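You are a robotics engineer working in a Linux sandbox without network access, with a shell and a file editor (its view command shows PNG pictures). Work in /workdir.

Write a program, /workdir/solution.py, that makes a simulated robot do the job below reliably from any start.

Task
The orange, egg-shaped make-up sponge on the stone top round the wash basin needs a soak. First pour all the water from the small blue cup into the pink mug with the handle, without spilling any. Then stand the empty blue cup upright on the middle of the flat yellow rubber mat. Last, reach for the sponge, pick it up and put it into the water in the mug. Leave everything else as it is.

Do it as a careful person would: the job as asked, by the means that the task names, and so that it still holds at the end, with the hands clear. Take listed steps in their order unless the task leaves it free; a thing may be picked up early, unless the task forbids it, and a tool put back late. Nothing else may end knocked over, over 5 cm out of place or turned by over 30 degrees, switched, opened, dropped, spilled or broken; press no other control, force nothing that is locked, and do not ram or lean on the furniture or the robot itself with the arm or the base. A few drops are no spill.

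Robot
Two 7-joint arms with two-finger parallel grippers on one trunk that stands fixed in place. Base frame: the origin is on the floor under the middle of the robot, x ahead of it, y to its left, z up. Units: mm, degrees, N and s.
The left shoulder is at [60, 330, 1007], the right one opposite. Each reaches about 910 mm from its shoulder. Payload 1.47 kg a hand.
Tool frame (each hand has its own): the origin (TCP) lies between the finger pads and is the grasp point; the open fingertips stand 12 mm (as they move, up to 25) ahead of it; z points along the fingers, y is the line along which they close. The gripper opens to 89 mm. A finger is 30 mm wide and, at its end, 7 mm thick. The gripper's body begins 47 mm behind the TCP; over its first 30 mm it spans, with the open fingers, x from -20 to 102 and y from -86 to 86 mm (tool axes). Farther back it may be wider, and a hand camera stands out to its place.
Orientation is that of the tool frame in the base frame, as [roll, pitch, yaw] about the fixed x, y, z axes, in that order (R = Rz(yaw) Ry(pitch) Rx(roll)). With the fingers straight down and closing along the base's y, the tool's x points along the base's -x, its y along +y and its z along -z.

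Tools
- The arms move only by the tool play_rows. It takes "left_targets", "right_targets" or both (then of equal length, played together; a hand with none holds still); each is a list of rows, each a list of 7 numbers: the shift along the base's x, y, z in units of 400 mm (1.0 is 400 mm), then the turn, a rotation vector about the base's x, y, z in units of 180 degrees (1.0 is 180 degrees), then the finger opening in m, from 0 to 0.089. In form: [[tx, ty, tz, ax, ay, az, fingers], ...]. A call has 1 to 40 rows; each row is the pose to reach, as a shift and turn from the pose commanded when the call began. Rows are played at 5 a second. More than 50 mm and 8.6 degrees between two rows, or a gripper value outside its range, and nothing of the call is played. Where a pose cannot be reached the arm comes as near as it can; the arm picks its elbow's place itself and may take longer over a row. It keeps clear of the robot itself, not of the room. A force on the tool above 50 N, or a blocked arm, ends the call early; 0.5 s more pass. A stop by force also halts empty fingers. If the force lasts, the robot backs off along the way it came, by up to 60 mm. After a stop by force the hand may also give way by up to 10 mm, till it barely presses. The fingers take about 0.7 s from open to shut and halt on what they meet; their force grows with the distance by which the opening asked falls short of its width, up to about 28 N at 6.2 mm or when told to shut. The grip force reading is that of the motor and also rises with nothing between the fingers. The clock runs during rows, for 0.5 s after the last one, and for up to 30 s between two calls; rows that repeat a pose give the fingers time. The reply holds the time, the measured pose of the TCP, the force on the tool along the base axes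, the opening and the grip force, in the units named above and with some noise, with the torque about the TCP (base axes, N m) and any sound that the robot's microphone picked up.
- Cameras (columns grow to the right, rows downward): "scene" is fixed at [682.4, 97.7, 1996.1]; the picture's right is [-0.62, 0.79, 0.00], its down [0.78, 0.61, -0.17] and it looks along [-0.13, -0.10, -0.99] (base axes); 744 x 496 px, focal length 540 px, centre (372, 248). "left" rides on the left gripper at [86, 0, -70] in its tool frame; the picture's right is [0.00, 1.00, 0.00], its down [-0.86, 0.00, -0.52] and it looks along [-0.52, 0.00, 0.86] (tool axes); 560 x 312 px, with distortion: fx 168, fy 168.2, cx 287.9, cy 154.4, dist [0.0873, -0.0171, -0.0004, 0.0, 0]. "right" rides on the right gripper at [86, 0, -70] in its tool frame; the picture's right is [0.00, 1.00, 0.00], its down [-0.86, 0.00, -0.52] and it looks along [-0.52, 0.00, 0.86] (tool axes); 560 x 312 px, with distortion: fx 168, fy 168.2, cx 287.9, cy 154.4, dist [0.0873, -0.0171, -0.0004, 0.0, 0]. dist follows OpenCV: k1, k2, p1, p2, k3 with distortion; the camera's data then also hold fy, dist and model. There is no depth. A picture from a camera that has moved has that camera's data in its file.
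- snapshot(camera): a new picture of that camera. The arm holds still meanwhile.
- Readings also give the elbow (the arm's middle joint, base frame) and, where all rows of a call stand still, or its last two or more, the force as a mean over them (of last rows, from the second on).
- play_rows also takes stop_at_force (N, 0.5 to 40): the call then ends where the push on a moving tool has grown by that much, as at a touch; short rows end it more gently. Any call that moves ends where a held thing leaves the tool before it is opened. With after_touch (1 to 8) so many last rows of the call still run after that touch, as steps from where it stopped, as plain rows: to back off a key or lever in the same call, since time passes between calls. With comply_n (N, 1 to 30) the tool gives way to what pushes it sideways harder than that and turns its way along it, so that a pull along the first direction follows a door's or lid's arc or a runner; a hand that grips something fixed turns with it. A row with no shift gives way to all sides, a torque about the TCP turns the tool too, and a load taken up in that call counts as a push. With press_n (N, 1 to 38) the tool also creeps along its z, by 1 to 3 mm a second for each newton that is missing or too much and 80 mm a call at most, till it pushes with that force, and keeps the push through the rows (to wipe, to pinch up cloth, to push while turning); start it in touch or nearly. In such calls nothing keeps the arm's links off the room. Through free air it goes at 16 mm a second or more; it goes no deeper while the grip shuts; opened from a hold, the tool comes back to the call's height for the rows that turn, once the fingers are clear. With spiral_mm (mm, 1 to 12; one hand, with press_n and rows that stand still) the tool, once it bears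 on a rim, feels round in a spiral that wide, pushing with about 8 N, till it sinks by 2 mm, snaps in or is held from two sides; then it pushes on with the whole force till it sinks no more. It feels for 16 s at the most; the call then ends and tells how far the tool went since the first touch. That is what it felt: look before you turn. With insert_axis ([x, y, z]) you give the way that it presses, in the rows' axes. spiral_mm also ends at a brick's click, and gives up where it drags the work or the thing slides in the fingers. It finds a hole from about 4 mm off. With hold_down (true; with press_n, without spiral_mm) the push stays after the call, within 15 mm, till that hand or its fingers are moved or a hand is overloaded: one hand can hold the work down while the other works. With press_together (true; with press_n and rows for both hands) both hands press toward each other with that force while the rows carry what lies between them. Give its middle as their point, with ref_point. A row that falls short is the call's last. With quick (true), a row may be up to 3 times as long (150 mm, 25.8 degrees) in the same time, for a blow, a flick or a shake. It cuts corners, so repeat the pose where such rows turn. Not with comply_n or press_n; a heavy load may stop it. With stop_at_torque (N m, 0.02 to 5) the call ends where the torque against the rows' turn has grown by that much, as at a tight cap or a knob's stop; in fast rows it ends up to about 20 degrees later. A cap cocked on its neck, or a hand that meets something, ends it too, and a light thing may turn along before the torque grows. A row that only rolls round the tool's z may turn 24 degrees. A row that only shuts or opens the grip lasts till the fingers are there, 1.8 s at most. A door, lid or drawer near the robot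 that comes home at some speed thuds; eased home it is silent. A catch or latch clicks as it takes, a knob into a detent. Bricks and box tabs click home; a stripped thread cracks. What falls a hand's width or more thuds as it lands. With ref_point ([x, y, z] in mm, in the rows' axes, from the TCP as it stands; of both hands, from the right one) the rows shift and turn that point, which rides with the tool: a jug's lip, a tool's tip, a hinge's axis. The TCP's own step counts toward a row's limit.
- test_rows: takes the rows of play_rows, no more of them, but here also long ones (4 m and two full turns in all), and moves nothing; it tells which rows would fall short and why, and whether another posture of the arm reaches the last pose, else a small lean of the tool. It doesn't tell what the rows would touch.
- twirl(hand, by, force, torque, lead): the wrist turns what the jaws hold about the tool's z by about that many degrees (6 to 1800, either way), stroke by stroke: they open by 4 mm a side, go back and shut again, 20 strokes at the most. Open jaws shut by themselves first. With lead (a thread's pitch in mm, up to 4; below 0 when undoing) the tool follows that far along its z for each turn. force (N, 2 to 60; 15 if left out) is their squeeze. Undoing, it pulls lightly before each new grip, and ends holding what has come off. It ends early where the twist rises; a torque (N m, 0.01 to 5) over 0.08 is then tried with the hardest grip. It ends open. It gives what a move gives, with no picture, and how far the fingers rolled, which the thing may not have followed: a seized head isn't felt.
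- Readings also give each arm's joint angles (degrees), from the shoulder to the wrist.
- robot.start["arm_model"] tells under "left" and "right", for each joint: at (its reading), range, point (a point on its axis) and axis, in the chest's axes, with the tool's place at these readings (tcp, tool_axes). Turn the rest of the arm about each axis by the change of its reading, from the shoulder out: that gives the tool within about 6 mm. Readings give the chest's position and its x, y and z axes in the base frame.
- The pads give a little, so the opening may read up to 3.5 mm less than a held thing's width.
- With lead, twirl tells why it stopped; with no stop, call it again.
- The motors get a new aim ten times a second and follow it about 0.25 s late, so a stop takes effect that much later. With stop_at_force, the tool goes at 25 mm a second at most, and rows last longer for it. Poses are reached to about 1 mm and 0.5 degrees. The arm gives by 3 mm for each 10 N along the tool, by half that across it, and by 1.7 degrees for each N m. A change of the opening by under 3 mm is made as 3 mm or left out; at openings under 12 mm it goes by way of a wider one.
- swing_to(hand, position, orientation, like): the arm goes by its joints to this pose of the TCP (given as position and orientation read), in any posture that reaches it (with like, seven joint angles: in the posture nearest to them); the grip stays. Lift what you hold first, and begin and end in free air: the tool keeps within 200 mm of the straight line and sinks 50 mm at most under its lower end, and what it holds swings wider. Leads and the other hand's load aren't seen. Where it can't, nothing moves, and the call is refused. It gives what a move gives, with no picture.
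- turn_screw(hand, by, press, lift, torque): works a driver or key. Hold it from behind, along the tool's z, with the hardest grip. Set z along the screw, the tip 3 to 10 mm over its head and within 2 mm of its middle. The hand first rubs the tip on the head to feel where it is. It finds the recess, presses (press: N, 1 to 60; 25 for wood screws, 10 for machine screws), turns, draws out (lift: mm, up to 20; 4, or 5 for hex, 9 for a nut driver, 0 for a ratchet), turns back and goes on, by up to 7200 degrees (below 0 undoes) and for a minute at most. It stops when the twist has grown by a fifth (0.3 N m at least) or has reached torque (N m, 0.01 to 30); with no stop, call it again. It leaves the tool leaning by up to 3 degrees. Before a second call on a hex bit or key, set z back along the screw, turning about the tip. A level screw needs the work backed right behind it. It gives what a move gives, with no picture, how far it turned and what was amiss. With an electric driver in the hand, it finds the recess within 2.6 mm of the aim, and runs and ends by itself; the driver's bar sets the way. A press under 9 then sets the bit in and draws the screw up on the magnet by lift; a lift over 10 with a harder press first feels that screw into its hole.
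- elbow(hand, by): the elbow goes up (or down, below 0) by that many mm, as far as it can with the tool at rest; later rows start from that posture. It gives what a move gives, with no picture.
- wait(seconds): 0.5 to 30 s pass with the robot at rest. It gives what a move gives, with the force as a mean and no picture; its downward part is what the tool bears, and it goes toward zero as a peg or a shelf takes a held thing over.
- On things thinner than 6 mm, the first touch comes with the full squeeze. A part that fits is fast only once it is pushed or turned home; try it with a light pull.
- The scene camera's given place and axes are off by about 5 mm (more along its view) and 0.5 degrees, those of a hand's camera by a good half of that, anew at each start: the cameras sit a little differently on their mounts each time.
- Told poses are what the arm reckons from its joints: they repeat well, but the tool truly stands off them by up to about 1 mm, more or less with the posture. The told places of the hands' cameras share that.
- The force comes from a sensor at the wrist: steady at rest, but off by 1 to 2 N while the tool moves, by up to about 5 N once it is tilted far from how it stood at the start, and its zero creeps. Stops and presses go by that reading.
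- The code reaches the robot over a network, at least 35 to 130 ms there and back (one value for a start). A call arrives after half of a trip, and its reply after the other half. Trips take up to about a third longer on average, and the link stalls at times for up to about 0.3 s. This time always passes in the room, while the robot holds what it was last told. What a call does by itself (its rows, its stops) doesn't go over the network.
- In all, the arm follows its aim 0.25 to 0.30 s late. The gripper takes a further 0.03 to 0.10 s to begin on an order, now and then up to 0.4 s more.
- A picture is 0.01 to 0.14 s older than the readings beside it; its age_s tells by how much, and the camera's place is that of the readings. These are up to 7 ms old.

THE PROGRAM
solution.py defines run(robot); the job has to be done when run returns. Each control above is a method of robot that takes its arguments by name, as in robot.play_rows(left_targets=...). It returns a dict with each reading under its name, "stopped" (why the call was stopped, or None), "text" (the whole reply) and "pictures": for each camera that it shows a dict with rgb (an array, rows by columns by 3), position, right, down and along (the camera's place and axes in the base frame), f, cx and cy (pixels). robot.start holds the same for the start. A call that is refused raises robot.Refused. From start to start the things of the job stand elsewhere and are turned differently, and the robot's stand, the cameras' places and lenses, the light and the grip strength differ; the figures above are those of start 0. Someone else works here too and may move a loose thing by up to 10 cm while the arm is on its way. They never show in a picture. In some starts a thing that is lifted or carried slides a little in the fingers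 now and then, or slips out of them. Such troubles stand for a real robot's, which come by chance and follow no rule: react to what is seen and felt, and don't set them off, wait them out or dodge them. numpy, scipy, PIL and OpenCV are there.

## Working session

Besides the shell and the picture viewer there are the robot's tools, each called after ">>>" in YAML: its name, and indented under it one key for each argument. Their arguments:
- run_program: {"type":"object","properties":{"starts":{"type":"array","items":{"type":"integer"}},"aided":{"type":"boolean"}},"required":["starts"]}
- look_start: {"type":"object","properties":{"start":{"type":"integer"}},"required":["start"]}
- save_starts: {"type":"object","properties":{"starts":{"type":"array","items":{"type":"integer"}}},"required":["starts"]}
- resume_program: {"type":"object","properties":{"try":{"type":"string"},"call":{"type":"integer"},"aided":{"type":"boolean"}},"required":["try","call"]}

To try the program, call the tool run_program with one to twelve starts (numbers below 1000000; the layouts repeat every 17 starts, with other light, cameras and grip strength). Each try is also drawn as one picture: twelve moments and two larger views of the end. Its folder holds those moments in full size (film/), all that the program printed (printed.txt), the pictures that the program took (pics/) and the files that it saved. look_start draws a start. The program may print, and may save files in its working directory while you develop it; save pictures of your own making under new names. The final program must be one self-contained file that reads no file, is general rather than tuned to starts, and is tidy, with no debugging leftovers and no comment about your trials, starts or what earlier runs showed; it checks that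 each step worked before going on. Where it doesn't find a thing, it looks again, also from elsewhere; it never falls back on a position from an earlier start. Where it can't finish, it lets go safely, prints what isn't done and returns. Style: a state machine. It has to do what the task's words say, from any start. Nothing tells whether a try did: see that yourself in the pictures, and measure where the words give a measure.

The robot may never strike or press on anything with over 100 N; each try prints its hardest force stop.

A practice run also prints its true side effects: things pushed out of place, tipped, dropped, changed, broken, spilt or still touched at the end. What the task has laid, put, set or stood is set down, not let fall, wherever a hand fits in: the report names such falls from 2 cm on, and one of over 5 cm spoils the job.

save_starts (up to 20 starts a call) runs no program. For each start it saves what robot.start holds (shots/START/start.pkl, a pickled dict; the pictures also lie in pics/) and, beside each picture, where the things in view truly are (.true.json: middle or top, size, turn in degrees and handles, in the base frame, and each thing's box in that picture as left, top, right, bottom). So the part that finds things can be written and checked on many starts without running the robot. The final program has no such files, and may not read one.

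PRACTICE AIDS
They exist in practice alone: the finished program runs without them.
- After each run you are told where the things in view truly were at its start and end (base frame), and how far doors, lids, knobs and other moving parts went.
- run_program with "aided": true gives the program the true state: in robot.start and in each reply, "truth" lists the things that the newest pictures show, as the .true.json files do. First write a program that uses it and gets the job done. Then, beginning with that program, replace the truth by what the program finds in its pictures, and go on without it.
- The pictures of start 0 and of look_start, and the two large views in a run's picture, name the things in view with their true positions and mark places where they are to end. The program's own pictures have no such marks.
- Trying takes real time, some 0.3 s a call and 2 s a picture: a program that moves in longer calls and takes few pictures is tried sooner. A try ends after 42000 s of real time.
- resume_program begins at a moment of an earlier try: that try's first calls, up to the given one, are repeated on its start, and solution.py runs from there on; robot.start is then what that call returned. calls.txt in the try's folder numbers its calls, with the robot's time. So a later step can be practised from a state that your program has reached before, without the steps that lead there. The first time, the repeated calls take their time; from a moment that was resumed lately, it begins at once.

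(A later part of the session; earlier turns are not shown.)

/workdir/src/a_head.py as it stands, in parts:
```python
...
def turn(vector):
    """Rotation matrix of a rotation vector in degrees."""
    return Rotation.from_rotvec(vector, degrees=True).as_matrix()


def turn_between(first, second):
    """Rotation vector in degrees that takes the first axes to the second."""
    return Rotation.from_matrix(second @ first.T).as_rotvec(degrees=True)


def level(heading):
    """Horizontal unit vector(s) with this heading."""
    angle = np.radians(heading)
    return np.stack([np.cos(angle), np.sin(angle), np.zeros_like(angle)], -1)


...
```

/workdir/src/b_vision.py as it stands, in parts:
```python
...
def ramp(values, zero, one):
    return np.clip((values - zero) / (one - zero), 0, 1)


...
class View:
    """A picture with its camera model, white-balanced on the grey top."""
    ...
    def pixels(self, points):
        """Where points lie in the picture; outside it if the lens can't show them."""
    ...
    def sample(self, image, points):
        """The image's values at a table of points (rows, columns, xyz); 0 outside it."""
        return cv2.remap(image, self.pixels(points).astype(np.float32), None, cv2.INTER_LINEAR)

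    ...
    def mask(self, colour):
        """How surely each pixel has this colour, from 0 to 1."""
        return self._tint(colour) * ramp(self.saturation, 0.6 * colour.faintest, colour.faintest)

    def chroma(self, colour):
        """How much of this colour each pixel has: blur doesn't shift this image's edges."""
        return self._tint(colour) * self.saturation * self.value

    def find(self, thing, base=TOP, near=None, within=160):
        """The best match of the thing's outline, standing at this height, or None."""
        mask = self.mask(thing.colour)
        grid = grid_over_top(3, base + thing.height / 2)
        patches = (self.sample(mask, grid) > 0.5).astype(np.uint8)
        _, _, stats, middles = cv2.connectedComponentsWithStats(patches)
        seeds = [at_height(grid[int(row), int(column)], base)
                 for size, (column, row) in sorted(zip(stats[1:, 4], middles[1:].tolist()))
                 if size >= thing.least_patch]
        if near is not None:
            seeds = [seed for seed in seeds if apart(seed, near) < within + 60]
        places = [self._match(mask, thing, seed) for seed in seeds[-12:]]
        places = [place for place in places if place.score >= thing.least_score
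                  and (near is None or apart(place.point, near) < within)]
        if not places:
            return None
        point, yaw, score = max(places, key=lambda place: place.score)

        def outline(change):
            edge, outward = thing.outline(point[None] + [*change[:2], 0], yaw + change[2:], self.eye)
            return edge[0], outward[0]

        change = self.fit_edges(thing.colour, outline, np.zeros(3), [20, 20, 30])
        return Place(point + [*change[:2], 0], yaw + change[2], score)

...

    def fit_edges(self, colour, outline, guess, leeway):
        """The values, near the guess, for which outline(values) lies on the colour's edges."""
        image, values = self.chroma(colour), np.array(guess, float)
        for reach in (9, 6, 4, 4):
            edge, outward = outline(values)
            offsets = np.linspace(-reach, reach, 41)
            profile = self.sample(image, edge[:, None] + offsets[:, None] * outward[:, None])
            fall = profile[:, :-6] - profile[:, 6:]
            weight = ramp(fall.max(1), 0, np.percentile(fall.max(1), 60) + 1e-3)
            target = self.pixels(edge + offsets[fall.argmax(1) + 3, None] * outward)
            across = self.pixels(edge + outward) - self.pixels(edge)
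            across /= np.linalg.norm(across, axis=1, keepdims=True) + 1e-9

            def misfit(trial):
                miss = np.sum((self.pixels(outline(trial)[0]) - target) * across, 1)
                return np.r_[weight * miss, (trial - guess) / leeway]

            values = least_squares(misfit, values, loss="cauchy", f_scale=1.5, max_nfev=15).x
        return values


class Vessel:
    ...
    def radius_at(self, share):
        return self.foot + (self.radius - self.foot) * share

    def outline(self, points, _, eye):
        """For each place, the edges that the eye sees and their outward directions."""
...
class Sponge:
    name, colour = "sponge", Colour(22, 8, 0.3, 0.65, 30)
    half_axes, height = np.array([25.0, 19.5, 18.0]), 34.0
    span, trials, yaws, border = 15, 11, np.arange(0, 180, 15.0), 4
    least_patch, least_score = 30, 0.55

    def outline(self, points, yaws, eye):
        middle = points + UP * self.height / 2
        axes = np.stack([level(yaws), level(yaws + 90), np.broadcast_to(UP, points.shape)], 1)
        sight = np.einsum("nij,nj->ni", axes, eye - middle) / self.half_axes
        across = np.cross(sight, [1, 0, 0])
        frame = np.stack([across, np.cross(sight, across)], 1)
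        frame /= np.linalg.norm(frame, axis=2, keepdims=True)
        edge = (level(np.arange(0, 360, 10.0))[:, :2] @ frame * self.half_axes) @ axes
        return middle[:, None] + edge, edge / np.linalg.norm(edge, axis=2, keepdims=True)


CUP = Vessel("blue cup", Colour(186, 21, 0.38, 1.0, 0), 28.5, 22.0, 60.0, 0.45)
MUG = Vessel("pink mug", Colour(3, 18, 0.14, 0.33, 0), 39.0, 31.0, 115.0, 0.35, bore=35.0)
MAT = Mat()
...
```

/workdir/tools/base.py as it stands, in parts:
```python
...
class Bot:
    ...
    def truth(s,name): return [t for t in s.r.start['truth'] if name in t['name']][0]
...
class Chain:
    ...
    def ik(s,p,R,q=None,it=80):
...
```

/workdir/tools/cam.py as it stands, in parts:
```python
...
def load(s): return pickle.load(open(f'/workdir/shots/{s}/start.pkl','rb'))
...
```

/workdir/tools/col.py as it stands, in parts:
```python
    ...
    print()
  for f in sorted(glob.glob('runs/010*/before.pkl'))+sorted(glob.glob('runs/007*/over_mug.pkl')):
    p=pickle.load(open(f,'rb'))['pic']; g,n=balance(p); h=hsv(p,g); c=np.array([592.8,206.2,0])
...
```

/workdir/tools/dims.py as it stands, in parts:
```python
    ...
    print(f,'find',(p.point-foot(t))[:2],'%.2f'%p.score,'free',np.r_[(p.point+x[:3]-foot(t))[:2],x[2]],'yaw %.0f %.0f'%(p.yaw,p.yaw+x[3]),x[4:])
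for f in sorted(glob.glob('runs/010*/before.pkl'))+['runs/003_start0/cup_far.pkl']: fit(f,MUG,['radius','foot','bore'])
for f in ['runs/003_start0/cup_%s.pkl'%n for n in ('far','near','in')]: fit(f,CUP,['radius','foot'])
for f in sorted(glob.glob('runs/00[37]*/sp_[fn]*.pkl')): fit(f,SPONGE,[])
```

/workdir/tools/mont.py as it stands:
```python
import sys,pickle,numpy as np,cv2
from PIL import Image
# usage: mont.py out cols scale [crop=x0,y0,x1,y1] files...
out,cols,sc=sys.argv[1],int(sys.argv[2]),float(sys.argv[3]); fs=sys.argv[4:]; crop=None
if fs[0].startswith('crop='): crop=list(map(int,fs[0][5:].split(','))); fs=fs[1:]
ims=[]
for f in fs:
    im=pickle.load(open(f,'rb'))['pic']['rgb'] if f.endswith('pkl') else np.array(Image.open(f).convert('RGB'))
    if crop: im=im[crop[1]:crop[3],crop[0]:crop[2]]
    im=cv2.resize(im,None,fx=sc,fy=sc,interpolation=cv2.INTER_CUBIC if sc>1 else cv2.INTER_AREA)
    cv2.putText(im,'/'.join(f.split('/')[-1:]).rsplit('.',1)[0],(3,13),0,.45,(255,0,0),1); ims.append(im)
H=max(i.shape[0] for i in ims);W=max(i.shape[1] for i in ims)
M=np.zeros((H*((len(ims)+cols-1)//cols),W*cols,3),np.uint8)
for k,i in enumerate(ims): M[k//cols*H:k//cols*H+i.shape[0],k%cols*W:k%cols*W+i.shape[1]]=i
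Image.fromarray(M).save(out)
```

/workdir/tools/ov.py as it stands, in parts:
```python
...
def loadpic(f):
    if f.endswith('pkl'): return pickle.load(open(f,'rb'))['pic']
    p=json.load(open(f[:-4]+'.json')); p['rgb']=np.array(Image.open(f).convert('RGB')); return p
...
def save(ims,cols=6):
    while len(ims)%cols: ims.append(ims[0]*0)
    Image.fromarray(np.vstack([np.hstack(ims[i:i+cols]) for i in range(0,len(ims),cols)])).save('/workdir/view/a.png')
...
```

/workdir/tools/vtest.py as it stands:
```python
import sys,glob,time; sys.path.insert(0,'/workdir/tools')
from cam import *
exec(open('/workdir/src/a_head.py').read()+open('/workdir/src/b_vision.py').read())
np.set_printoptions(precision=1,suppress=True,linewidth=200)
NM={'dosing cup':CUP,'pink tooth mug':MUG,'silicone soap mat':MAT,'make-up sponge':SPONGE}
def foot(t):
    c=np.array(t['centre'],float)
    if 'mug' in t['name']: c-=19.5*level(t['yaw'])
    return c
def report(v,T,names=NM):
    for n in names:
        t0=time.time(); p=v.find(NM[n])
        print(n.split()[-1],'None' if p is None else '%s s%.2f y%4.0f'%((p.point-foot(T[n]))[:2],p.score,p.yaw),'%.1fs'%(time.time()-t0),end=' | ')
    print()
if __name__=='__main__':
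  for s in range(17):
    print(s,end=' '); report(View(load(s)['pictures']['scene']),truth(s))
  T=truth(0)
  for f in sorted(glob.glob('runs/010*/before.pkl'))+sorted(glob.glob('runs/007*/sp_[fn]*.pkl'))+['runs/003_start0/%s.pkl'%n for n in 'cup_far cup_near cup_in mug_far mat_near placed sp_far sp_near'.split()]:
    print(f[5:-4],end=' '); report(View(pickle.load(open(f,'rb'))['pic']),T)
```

View /workdir/view/a.png

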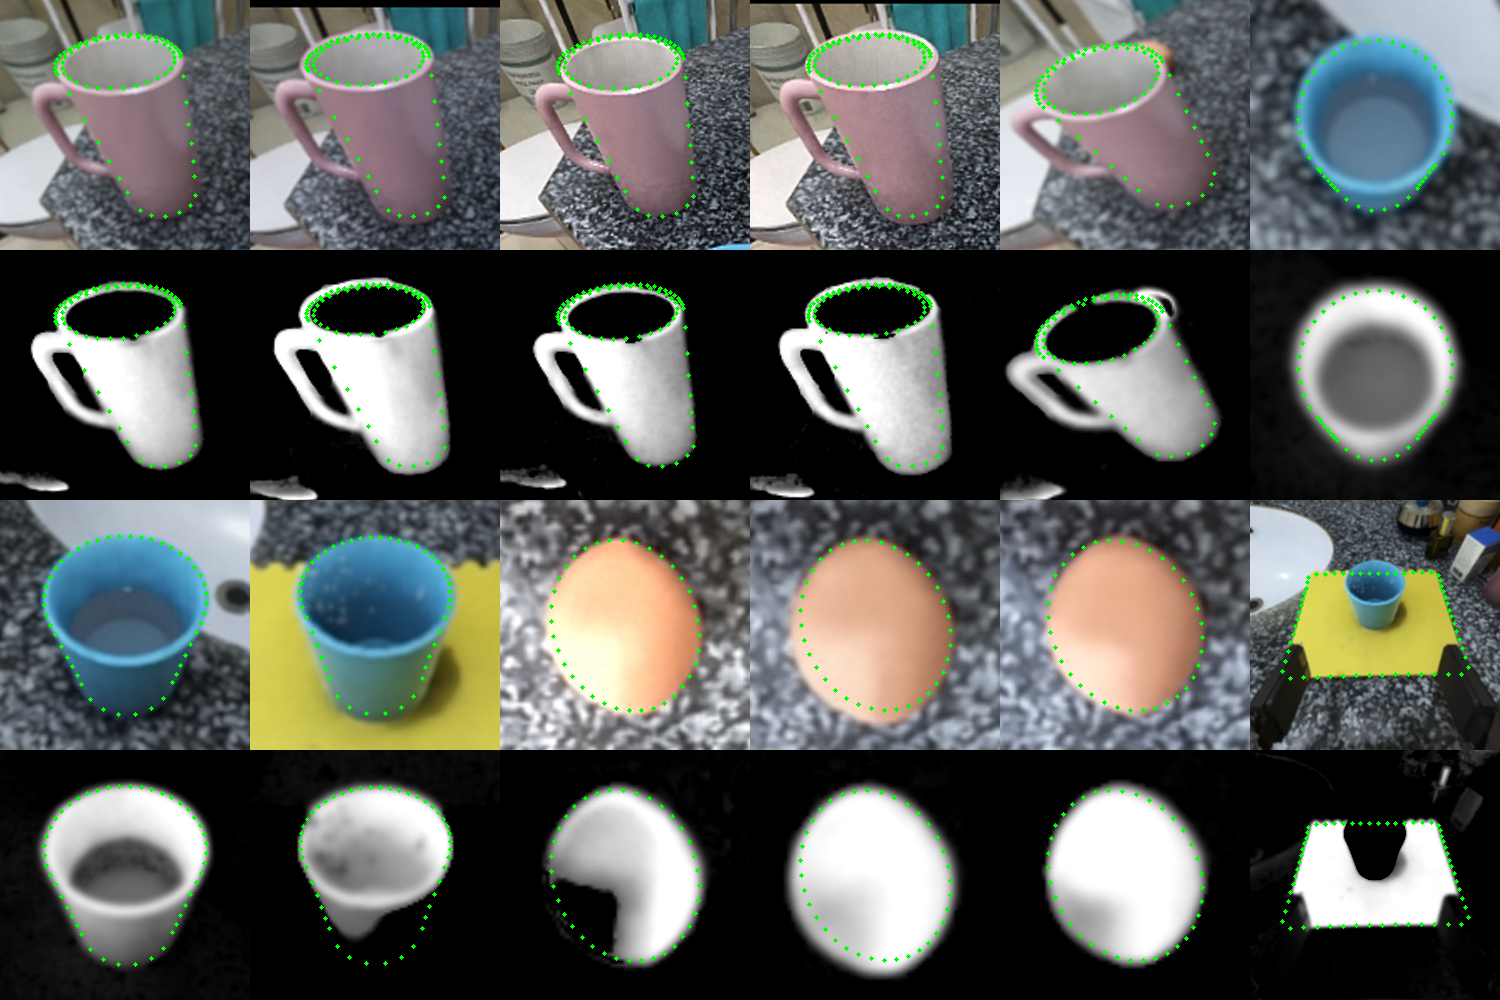

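```bash
cd /workdir && python3 tools/mont.py view/a.png 3 1.6 crop=120,140,450,312 shots/{0,1,2,3,4,5}/pics/000_{left,right}.png  runs/003_start0/{cup_far,cup_near,sp_far}.pkl; python3 -c "
import pickle; s=pickle.load(open('shots/0/start.pkl','rb')); print(s['arm_model']['left']['range'],s['arm_model']['right']['range'])"
```

```text
[[-175.0, 175.0], [-116.0, 118.0], [-175.0, 175.0], [-3.0, 181.0], [-175.0, 175.0], [-95.0, 178.0], [-175.0, 175.0]] [[-175.0, 175.0], [-116.0, 118.0], [-175.0, 175.0], [-3.0, 181.0], [-175.0, 175.0], [-95.0, 178.0], [-175.0, 175.0]]
```

View /workdir/view/a.png

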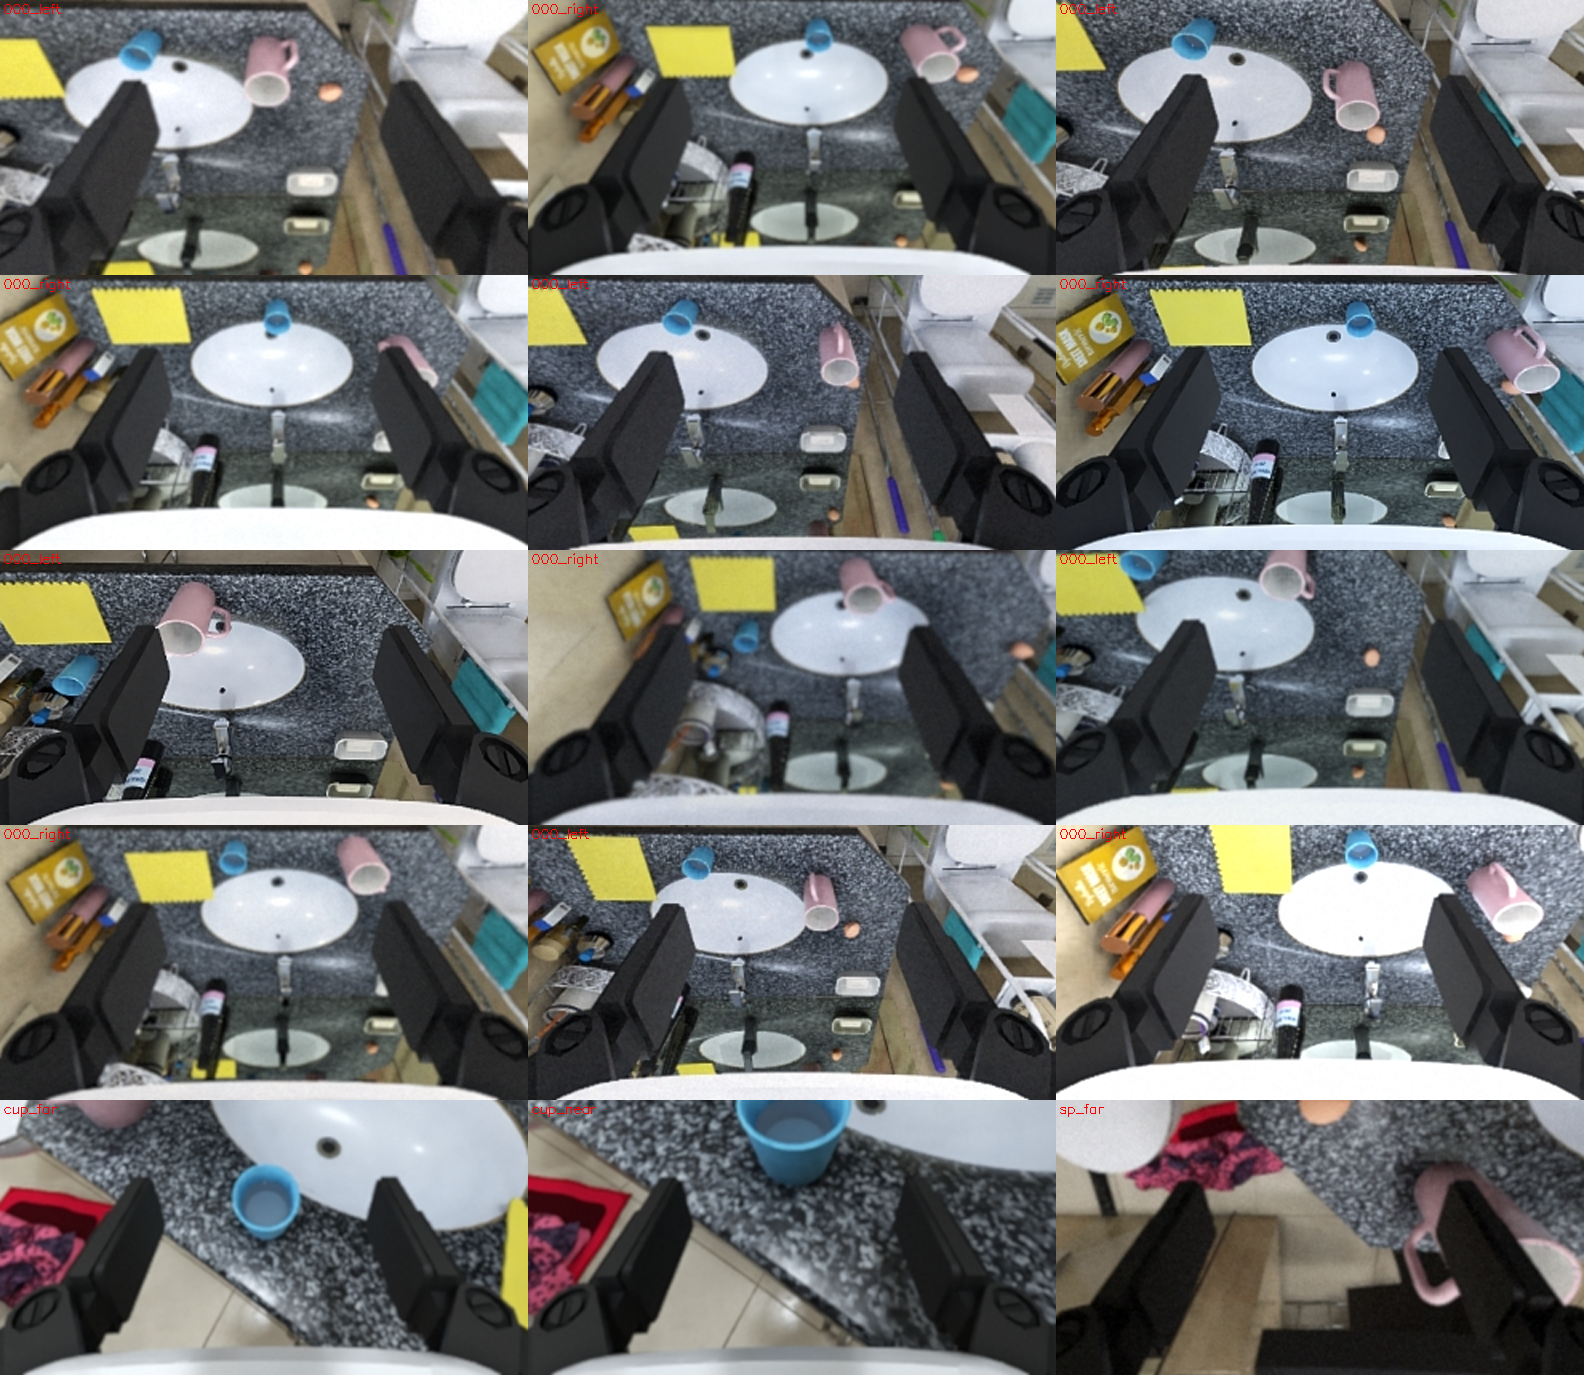

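```bash
cd /workdir && python3 - <<'E'
s=open('src/b_vision.py').read()
s=s.replace('''    def fit_edges(self, colour, outline, guess, leeway):
        """The values, near the guess, for which outline(values) lies on the colour's edges."""
        image, values = self.chroma(colour), np.array(guess, float)
        for reach in (9, 6, 4, 4):''','''    def fit_edges(self, image, outline, guess, leeway, reaches=(9, 6, 4, 4)):
        """The values, near the guess, for which outline(values) lies where the image falls off."""
        values = np.array(guess, float)
        for reach in reaches:''')
s=s.replace("self.fit_edges(thing.colour, outline","self.fit_edges(self.chroma(thing.colour), outline")
s=s.replace("39.0, 31.0, 115.0, 0.35, bore=35.0","40.0, 37.0, 115.0, 0.35, bore=35.0").replace("28.5, 22.0, 60.0","29.0, 23.0, 60.0")
s=s.replace("np.array([25.0, 19.5, 18.0])","np.array([25.5, 20.5, 19.0])")
open('src/b_vision.py','w').write(s)
E
cat > tools/fing.py <<'E'
import sys; sys.path.insert(0,'/workdir/tools')
from ov import *
def model(d,half=44.4):
    # corners: outer-back, outer-tip, inner-tip top, inner tip bottom, inner bottom chamfer, inner-back
    k=np.array([[15,half+d[0],-12],[15,half+d[1],d[2]],[15,half+d[3],d[2]],[d[4],half,d[5]],[d[6],half,-14]])
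    sh=[np.linspace(.1,.9,8),np.linspace(.3,.7,3),np.linspace(.15,.85,7),np.linspace(.2,.9,8)]
    o=np.array([[0,1,0],[0,0,1],[0,-1,0],[0,-1,0.]])
    e=np.vstack([k[i]+s[:,None]*(k[i+1]-k[i]) for i,s in enumerate(sh)]); o=np.vstack([np.tile(o[i],(len(s),1)) for i,s in enumerate(sh)])
    return np.vstack([e,e*[1,-1,1]]),np.vstack([o,o*[1,-1,1]])
def calib(v,tcp,R,d):
    e,o=model(d); o=o@R.T
    dark=ramp(v.value,75,45); tr=np.array(list(itertools.product(np.arange(-10,10.1,2),repeat=3)))
    E=tcp+(e-tr[:,None])@R.T
    sc=np.mean(v.sample(dark,E-2.5*o)-v.sample(dark,E+2.5*o),1); g=tr[sc.argmax()]
    x=v.fit_edges(-v.value,lambda x:(tcp+(e-x)@R.T,o),g,[20]*3,(3,2.5,2.5))
    return x,g,sc.max()
if __name__=='__main__':
    D=[]
    for s in range(17):
        st=load(s)
        for h in ('left','right'): D.append((View(st['pictures'][h]),np.array(st[h+'_position']),Rotation.from_euler('xyz',st[h+'_orientation'],degrees=True).as_matrix(),st['pictures'][h]))
    d=np.array([8,7,12,0,-15,12,-15.])
    for it in range(4):
        X=[calib(v,t,R,d) for v,t,R,_ in D]; xs=np.array([x[0] for x in X]); print('mean',xs.mean(0),'std',xs.std(0),'score',min(x[2] for x in X),np.mean([x[2] for x in X]))
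        m=xs.mean(0)
        ds=np.array([v.fit_edges(-v.value,lambda q:(t+(model(q)[0]-(x-m))@R.T,model(q)[1]@R.T),d,[3]*7,(3,2.5,2.5)) for (v,t,R,_),x in zip(D,xs)])
        d=np.median(ds,0); print(d,ds.std(0))
    ims=[]
    for (v,t,R,p) in D[:18]:
        x,g,sc=calib(v,t,R,d); print(x,g,'%.2f'%sc,end=' | ')
        im=cv2.resize(p['rgb'][170:280,160:410],None,fx=2,fy=2,interpolation=cv2.INTER_CUBIC)
        for q in v.pixels(t+(model(d)[0]-x)@R.T): cv2.circle(im,tuple(np.round((q+.5-[160,170])*2-.5).astype(int).tolist()),1,(0,255,0),-1)
        ims.append(im)
    save(ims,3)
E
python3 tools/fing.py
```

```text
mean [-0.6 -0.2  2.4] std [3.1 2.  2. ] score 0.28741097 0.7376226
[  8.4   7.   10.   -0.  -14.3  10.5 -15.5] [0.5 0.7 1.1 1.1 0.2 0.7 1.6]
mean [-0.8  0.1  0.3] std [2.5 1.4 2. ] score 0.27975938 0.7398506
[  8.9   7.7  10.6   0.1 -14.1   9.9 -14.3] [0.7 1.  0.7 0.5 0.3 1.6 1.8]
mean [-0.1  0.1  0. ] std [2.5 1.4 2.2] score 0.27414316 0.7367213
[  8.9   7.5  10.4   0.1 -14.1   9.9 -14.3] [0.7 1.  0.6 0.7 0.3 1.6 1.4]
mean [-0.2 -0.   0.1] std [2.4 1.4 2.4] score 0.2783417 0.73842907
[  8.9   7.5  10.2   0.1 -14.    9.8 -14.3] [0.4 0.7 0.5 0.6 0.2 0.6 1.9]
[-2.  -0.3  6.3] [-2.  0.  6.] 0.71 | [ 2.4  1.8 -1.4] [ 4.  2. -2.] 0.81 | [-2.6 -0.3  2.1] [-2.  0.  2.] 0.90 | [ 1.4 -1.2 -3.9] [ 2.  0. -2.] 0.69 | [-1.5  3.9  2. ] [2. 4. 2.] 0.84 | [-2.2  0.6  0.2] [0. 0. 0.] 0.81 | [ 2.1 -1.4 -1.1] [ 0. -2.  0.] 0.91 | [ 0.9 -0.  -1.1] [0. 0. 0.] 0.88 | [-0.8  1.6 -1.1] [ 0.  2. -2.] 0.88 | [ 0.5 -0.1 -0. ] [0. 0. 0.] 0.85 | [ 4.3  0.2 -1.6] [ 4.  0. -2.] 0.64 | [-5.4  1.2  4.3] [-2.  0. 10.] 0.28 | [ 0.   2.1 -1.9] [ 0.  2. -2.] 0.72 | [-0.6 -0.2 -0.6] [-2.  0.  2.] 0.69 | [0.9 0.8 0.1] [2. 0. 0.] 0.71 | [ 1.1 -0.8 -1.4] [ 2.  0. -2.] 0.82 | [ 3.1 -0.9 -0.8] [ 4.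 -2.  0.] 0.50 | [-1.3  1.   0.8] [0. 2. 2.] 0.66 | 
```

View /workdir/view/a.png

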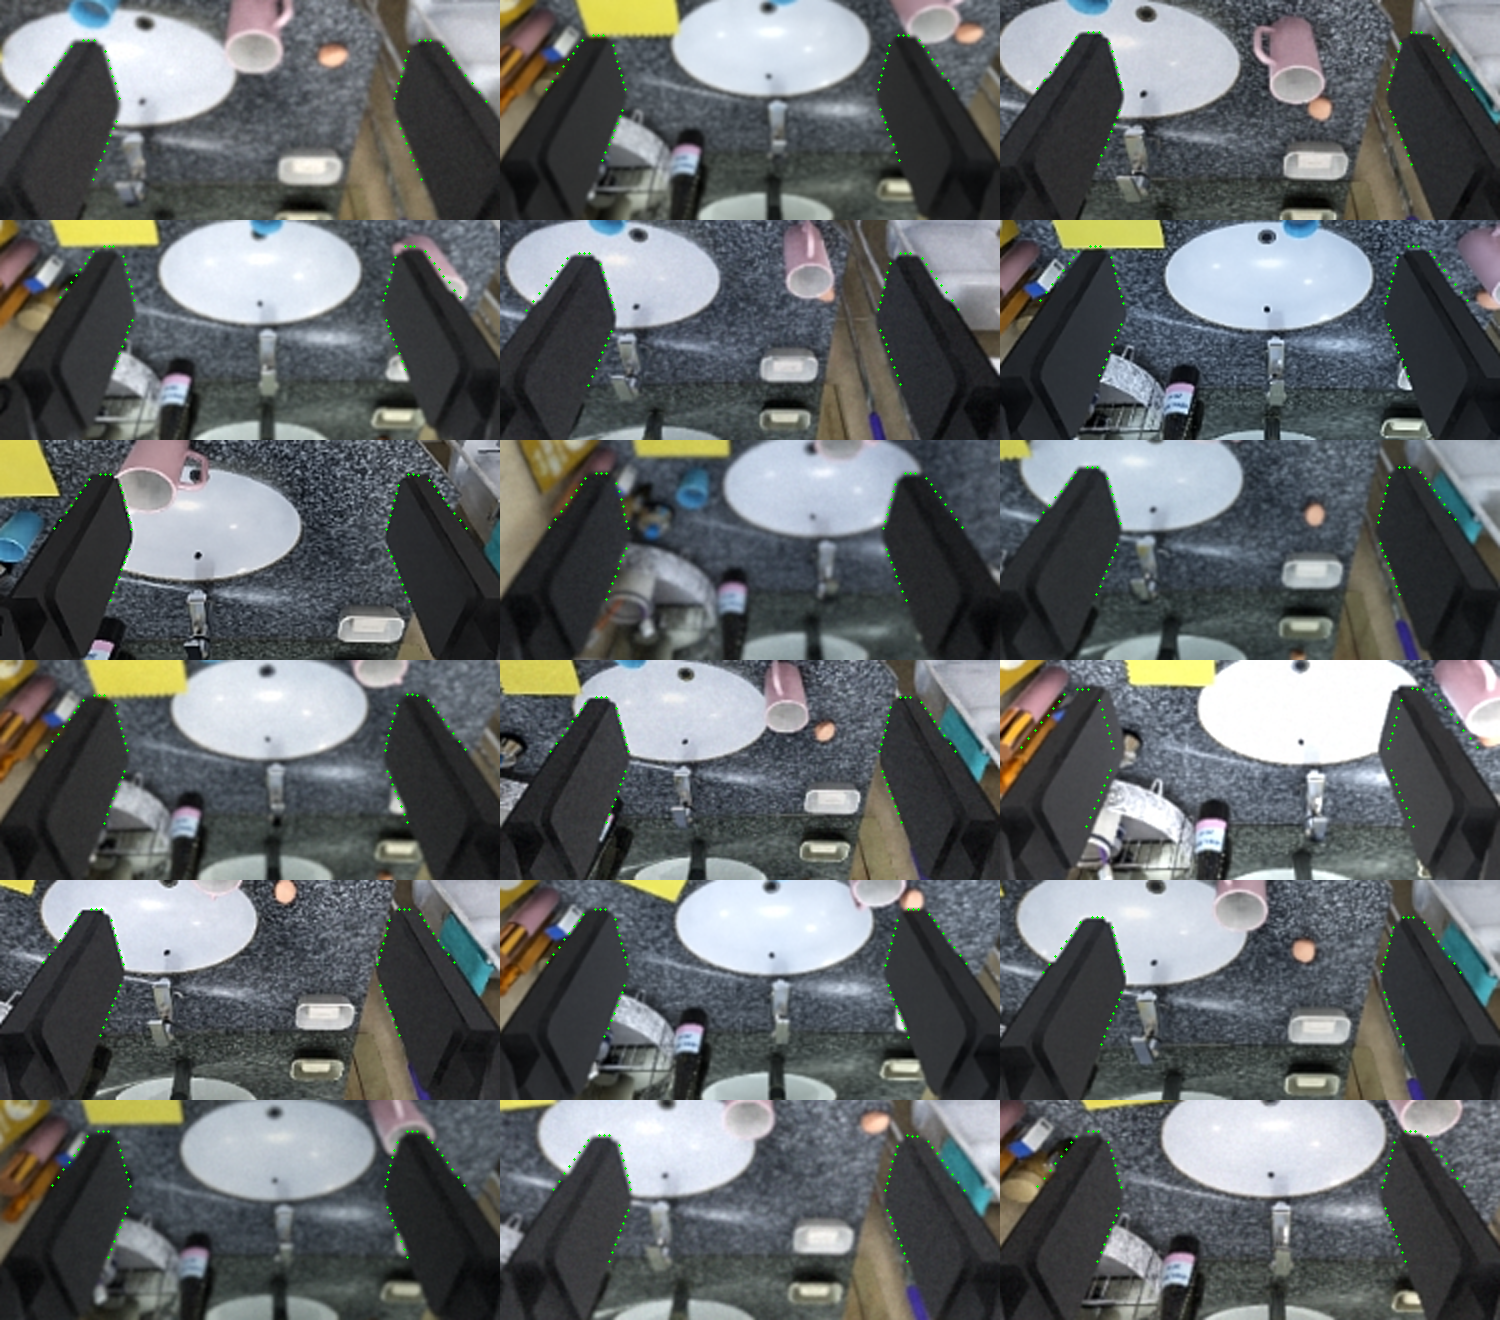

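```bash
cd /workdir && cat > tools/fing2.py <<'E'
import sys; sys.path.insert(0,'/workdir/tools')
from fing import *
d=np.array([8.9,7.5,10.3,0,-14,9.9,-14.3])
def calib(v,tcp,R,V):
    e,o=model(d); o=o@R.T
    L=np.log(V+5); tr=np.array(list(itertools.product(np.arange(-10,10.1,2),repeat=3)))
    E=tcp+(e-tr[:,None])@R.T
    sc=np.mean(np.clip(v.sample(L,E+2*o)-v.sample(L,E-2*o),-.5,.5),1)*2; g=tr[sc.argmax()]
    x=v.fit_edges(-V,lambda x:(tcp+(e-x)@R.T,o),g,[20]*3,(3,2.5,2.5))
    return x,g,sc.max()
def pose(st,h): return np.array(st[h+'_position']),Rotation.from_euler('xyz',st[h+'_orientation'],degrees=True).as_matrix()
if __name__=='__main__':
  for s in range(0,17,3):
    st=load(s); t,R=pose(st,'right'); v=View(st['pictures']['right']); print(s,(v.eye-t)@R,(v.axes@R*100)[2],v.focal,calib(v,t,R,v.value))
  def test(f,h,things):
    D=pickle.load(open(f,'rb')); v=View(D['pic']); t,R=pose(D['st'],h); me=(v.eye-t)@R; ma=v.axes@R
    v0=View(loadpic(f.rsplit('/',1)[0]+'/pics/000_%s.png'%h)); R0=v0.axes.T@ma; t0=v0.eye-R0@me
    x,g,sc=calib(v0,t0,R0,v0.value); v2=View(D['pic'],R@x); print(f[5:],x,'%.2f'%sc,end=' ')
    for n in things:
        tt=foot(truth(0)[n]); a,b=v.find(NM[n],near=tt),v2.find(NM[n],near=tt)
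        print(n[-6:],*[None if p is None else '%s %.2f'%((p.point-tt)[:2],p.score) for p in (a,b)],end=' ')
    print()
  for f in sorted(glob.glob('runs/010*/before.pkl')): test(f,'right',['pink tooth mug'])
  for f in ['runs/003_start0/cup_%s.pkl'%n for n in ('far','near','in')]: test(f,'right',['dosing cup'])
  for f in sorted(glob.glob('runs/00[37]*/sp_[fn]*.pkl')): test(f,'left',['make-up sponge'])
  for f in sorted(glob.glob('runs/007*/over_mug.pkl')): test(f,'left',['pink tooth mug'])
E
python3 tools/fing2.py
```

```text
0 [ 86.4  -0.1 -70.1] [-51.6  -0.2  85.6] [168.  168.2] (array([ 2.3,  1.8, -1.2]), array([ 4.,  2., -2.]), np.float32(0.8785006))
3 [ 86.5  -0.2 -69.9] [-51.6   0.   85.7] [168.  168.2] (array([ 0.8, -0. , -1. ]), array([0., 0., 0.]), np.float32(0.9228))
6 [ 86.1  -0.2 -69.9] [-51.7   0.1  85.6] [168.  168.2] (array([ 0.1, -0.2, -0.6]), array([-2.,  0.,  0.]), np.float32(0.83236593))
9 [ 86.3  -0.  -70.1] [-51.7   0.   85.6] [168.  168.2] (array([-3.7, -0.6,  0.9]), array([-2.,  0.,  0.]), np.float32(0.87402153))
12 [ 86.2  -0.4 -69.8] [-51.8  -0.1  85.6] [168.  168.2] (array([ 3. ,  0. , -1.1]), array([ 4.,  0., -2.]), np.float32(0.8206996))
15 [ 87.4   0.2 -69.7] [-51.7  -0.   85.6] [168.  168.2] (array([-5.5, -1.9,  0.5]), array([-6., -2.,  0.]), np.float32(0.8703528))
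010_start0/before.pkl [ 3.3  1.2 -1.4] 0.87 th mug [-3.  -0.6] 0.64 [0.3 4.6] 0.76 
010_start102/before.pkl [ 2.7 -1.9 -2.2] 0.82 th mug [-1.  -2.9] 0.65 [-0.8  3.6] 0.68 
010_start119/before.pkl [-3.3  2.7 -0.7] 0.88 th mug [ 2.2 14.7] 0.56 [0.4 5.7] 0.74 
010_start136/before.pkl [ 4.1  0.2 -4.7] 0.81 th mug [-1.4 -4.4] 0.55 [0.3 3. ] 0.68 
010_start153/before.pkl [ 4.  -2.3 -7.5] 0.79 th mug [-0.3 -7.3] 0.48 [-1.8  3.5] 0.81 
010_start17/before.pkl [-2.6 -0.8  3.4] 0.78 th mug [1.8 7.6] 0.62 [-0.4  3.2] 0.81 
010_start34/before.pkl [1.3 1.3 2.1] 0.86 th mug [-2.5  2.4] 0.64 [0.2 3.6] 0.64 
010_start51/before.pkl [ 2.4  2.  -6.8] 0.90 th mug [1.3 0.3] 0.56 [1.9 4.4] 0.70 
010_start68/before.pkl [-0.9 -1.6  0.4] 0.89 th mug [-2.  -2.5] 0.42 [-3.8 -3.6] 0.40 
010_start85/before.pkl [-3.2 -2.7  3.8] 0.84 th mug [3.7 5.4] 0.52 [0.8 1.2] 0.76 
003_start0/cup_far.pkl [ 2.7  1.5 -1.4] 0.87 ng cup [-3.1  0.4] 0.71 [-1.7 -0.6] 0.76 
003_start0/cup_near.pkl [ 3.2  1.3 -1.5] 0.87 ng cup [-3.3 -0.2] 0.96 [-0.5  0.1] 0.90 
003_start0/cup_in.pkl [ 2.6  1.6 -1.4] 0.88 ng cup [-1.7  0.8] 1.00 [-0.9  0.6] 0.86 
003_start0/sp_far.pkl [-2.6 -0.3  5.7] 0.96 sponge [-1.8  0.2] 0.92 [-1.3  0.4] 0.98 
003_start0/sp_near.pkl [-3.3  0.   6.3] 0.97 sponge [-4.7  0.3] 0.81 [-2.7 -0.1] 0.99 
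007_start102/sp_far.pkl [-3.6  0.5 -3.4] 0.96 sponge [-1.5  4.3] 0.78 [-0.5  0. ] 0.82 
007_start102/sp_near.pkl [-3.2  0.9 -3.3] 0.95 sponge [-1.4  5.1] 0.74 [-0.6  0.3] 0.76 
007_start136/sp_far.pkl [-2.1 -4.8  4.4] 0.87 sponge [4.8 0.2] 0.95 [-0.1 -0.6] 0.97 
007_start136/sp_near.pkl [-1.8 -4.8  4. ] 0.85 sponge [ 4.8 -0.4] 0.98 [-0.3 -0.2] 0.99 
007_start17/sp_far.pkl [ 5.9 -1.4 -4.6] 0.88 sponge [ 1.7 -3. ] 0.97 [0.6 1.2] 0.99 
007_start17/sp_near.pkl [ 6.  -1.6 -5. ] 0.88 sponge [ 0.8 -2.8] 0.94 [-0.5  0.4] 0.95 
007_start34/sp_far.pkl [-0.1  0.4 -0.2] 0.93 sponge [-1.5  2.7] 0.86 [-1.   2.7] 0.85 
007_start34/sp_near.pkl [-0.3  0.3 -0.3] 0.92 sponge [-1.7  2.6] 0.88 [-1.6  2.1] 0.87 
007_start102/over_mug.pkl [-1.4  0.8 -3.7] 0.96 th mug [2.4 1.1] 0.63 [-0.   0.3] 0.64 
007_start136/over_mug.pkl [-3.4 -4.4  4.7] 0.85 th mug [ 1.6 -4.1] 0.44 [-0.5  0.4] 0.62 
007_start17/over_mug.pkl [ 6.4 -2.1 -4.8] 0.88 th mug [-5.5 -0.7] 0.55 [-0.4  1.3] 0.56 
007_start34/over_mug.pkl [ 0.8 -0.3 -0.2] 0.94 th mug [-1.8  1.9] 0.63 [-1.1  2.2] 0.64 
```

```bash
cd /workdir && cat > src/c_hand_vision.py <<'E'

def finger_outline(opening):
    """Edges of the two open fingertips as the hand camera sees them, in the tool frame."""
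    corners = np.array([[15, 8.9, -12], [15, 7.5, 10.3], [15, 0, 10.3], [-14, 0, 9.9],
                        [-14.3, 0, -14]]) + [0, opening / 2, 0]
    counts = (8, 3, 7, 8)
    edge = np.vstack([np.linspace(first, second, count + 2)[1:-1]
                      for first, second, count in zip(corners, corners[1:], counts)])
    outward = np.repeat([[0, 1, 0], [0, 0, 1], [0, -1, 0], [0, -1, 0]], counts, 0)
    return np.vstack([edge, edge * [1, -1, 1]]), np.vstack([outward, outward * [1, -1, 1]])


def camera_offset(view, brightness, tool, opening):
    """How far a hand camera sits from its told place (tool frame), by the dark open fingers."""
    edge, outward = finger_outline(opening)
    edge, outward = tool.point + edge @ tool.axes.T, outward @ tool.axes.T
    shifts = np.array(list(itertools.product(np.arange(-12, 13, 2.0), repeat=3)))
    trials, light = edge - shifts[:, None], np.log(brightness + 5)
    contrast = view.sample(light, trials + 2 * outward) - view.sample(light, trials - 2 * outward)
    guess = shifts[np.argmax(np.clip(contrast, -0.5, 0.5).mean(1))]
    shift = view.fit_edges(-brightness, lambda shift: (edge - shift, outward), guess, 20, (3, 2.5, 2.5))
    return shift @ tool.axes


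def cup_in_hand(view, tool, expected):
    """The held cup's pose in the tool frame (its point: the rim's middle), or None."""
    ring = level(np.arange(0, 360, 6.0))

    def pose(change):
        return Pose(expected.point + change[:3], turn([0, change[3], 0]) @ expected.axes)

    def outline(change):
        rim = compose(tool, pose(change))
        return rim.point + CUP.radius * ring @ rim.axes.T, ring @ rim.axes.T

    change = view.fit_edges(view.chroma(CUP.colour), outline, np.zeros(4), [20, 5, 20, 8],
                            (16, 12, 8, 4, 4))
    edge, outward = outline(change)
    inside, outside = view.sample(view.mask(CUP.colour), edge + [[[-3]], [[3]]] * outward)
    return pose(change) if np.mean(inside - outside) > 0.6 else None


def water_shows(view, rim):
    """Whether water greys the far wall of the held cup, just above its bottom."""
    heights = np.linspace(8, 14, 5)[:, None, None]
    wall = (level(np.linspace(-50, 50, 15)) * (CUP.radius_at(heights / CUP.height) - 2)
            + UP * (heights - CUP.height))
    return np.median(view.sample(view.saturation, rim.point + wall @ rim.axes.T)) < 0.5


def share_with_colour(view, colour, middle, radius):
    """How much of a ball round this point, as the view sees it, has the colour."""
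    disc = np.linspace(0.2, 1, 5)[:, None, None] * level(np.arange(0, 360, 15.0))
    return float(view.sample(view.mask(colour), middle + radius * disc @ view.axes).mean())

E
cat > src/d_arm.py <<'E'

# ---------------------------------------------------------------- arms

class Setback(Exception):
    """A step went wrong and may be tried again."""


class Chain:
    """An arm's kinematics, to foresee whether and how it can follow a path."""

    LEAST_ELBOW_BEND = np.radians(35)
    ELBOW_WIDTH = {"right": (-430, 0), "left": (0, 500)}   # y; the room is narrow

    def __init__(self, start, hand):
        model = start["arm_model"][hand]
        chest = Pose(np.array(start["chest position"]), np.array(start["chest axes"]).T)
        self.zero, self.limits = np.radians(model["at"]), np.radians(model["range"]).T
        self.points = chest.point + np.array(model["point"]) @ chest.axes.T
        self.axes = np.array(model["axis"]) @ chest.axes.T
        self.axes /= np.linalg.norm(self.axes, axis=1, keepdims=True)
        self.tool = compose(chest, Pose(np.array(model["tcp"]), np.array(model["tool_axes"]).T))
        self.elbow_width = self.ELBOW_WIDTH[hand]

    def forward(self, joints):
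        """The tool's pose, and a point and the axis of each joint."""
        turns = Rotation.from_rotvec(self.axes * (joints - self.zero)[:, None]).as_matrix()
        link, points, axes = Pose(np.zeros(3), np.eye(3)), [], []
        for point, axis, rotation in zip(self.points, self.axes, turns):
            points.append(link.point + link.axes @ point)
            axes.append(link.axes @ axis)
            link = compose(link, Pose(point - rotation @ point, rotation))
        return compose(link, self.tool), np.array(points), np.array(axes)

    def solve(self, pose, joints, rounds=8, mobility=np.ones(7)):
        """Joints that reach the pose with the least motion from these, or None."""
        for _ in range(rounds):
            tool, points, axes = self.forward(joints)
            error = np.r_[(pose.point - tool.point) / 300,
                          np.radians(turn_between(tool.axes, pose.axes))]
            if np.linalg.norm(error) < 1e-3:
                low, high = self.elbow_width
                fits = joints[3] < np.pi - self.LEAST_ELBOW_BEND and low < points[3, 1] < high
                return joints if fits else None
            jacobian = np.hstack([np.cross(axes, tool.point - points) / 300, axes]).T
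            weighted = jacobian * mobility
            step = weighted.T @ np.linalg.solve(weighted @ jacobian.T + 1e-3 * np.eye(6), error)
            step /= max(1, np.abs(step).max() / 0.3)
            joints = np.clip(joints + step, self.limits[0] + 0.08, self.limits[1] - 0.08)
        return None
E
python3 - <<'E'
import sys; sys.path.insert(0,'/workdir/tools')
from base import *; from cam import load
st=load(0); c=Chain(st,'left')
for d in (300,400,500,600,650,700,750,800,850,880):
    out=[]
    for pitch,z in ((25,835),(25,950),(45,830),(60,832),(75,835),(90,835),(90,990)):
        q,e=c.ik(np.array([60+d,330,z]),tool(0,pitch),it=200); out.append('%d/%d:%s'%(pitch,z,np.degrees(q[[1,3,5]]).round().astype(int) if e<1e-3 else None))
    print(d,*out)
print(c.pt,c.ax)
E
```

```text
300 25/835:None 25/950:None 45/830:None 60/832:None 75/835:[-30 174  20] 90/835:[-20 161  39] 90/990:[-35 144  71]
400 25/835:[ 36 168 -89] 25/950:[-11 179 -53] 45/830:[  7 172 -44] 60/832:[ -6 166 -10] 75/835:[ -7 155  17] 90/835:[ -1 142  39] 90/990:[-14 128  66]
500 25/835:[ 34 153 -72] 25/950:[  5 159 -49] 45/830:[ 16 153 -34] 60/832:[  9 146  -6] 75/835:[ 10 135  21] 90/835:[ 16 120  44] 90/990:[  5 107  68]
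600 25/835:[ 39 134 -58] 25/950:[ 18 139 -42] 45/830:[ 27 133 -25] 60/832:[ 23 125   2] 75/835:[ 25 112  28] 90/835:[33 94 53] 90/990:[25 79 75]
650 25/835:[ 43 123 -51] 25/950:[ 24 128 -37] 45/830:[ 33 121 -19] 60/832:[ 30 113   7] 75/835:[33 98 33] 90/835:[43 77 60] 90/990:[39 58 83]
700 25/835:[ 48 112 -45] 25/950:[ 31 117 -32] 45/830:[ 39 109 -13] 60/832:[38 99 13] 75/835:[43 82 40] 90/835:[57 52 71] 90/990:None
750 25/835:[ 54  99 -37] 25/950:[ 38 104 -27] 45/830:[46 95 -7] 60/832:[47 84 20] 75/835:[55 61 49] 90/835:None 90/990:None
800 25/835:[ 61  83 -29] 25/950:[ 46  89 -20] 45/830:[55 79  1] 60/832:[58 63 29] 75/835:None 90/835:None 90/990:None
850 25/835:[ 71  63 -19] 25/950:[ 56  70 -11] 45/830:[68 55 13] 60/832:None 75/835:None 90/835:None 90/990:None
880 25/835:[81 43 -9] 25/950:[65 54 -4] 45/830:None 60/832:None 75/835:None 90/835:None 90/990:None
[[  60.1  329.9 1007. ]
 [  60.1  329.9 1007. ]
 [ -26.4  455.1 1257.4]
 [  11.6  429.7 1283.2]
 [ 268.9  255.9 1447.3]
 [ 268.9  255.9 1447.3]
 [ 329.8  210.7 1350.3]] [[ 0.   0.  -1. ]
 [ 0.8  0.6  0. ]
 [ 0.3 -0.4 -0.9]
 [ 0.6  0.8 -0.2]
 [-0.8  0.6 -0.3]
 [ 0.6  0.8 -0. ]
 [ 0.   0.   1. ]]
```

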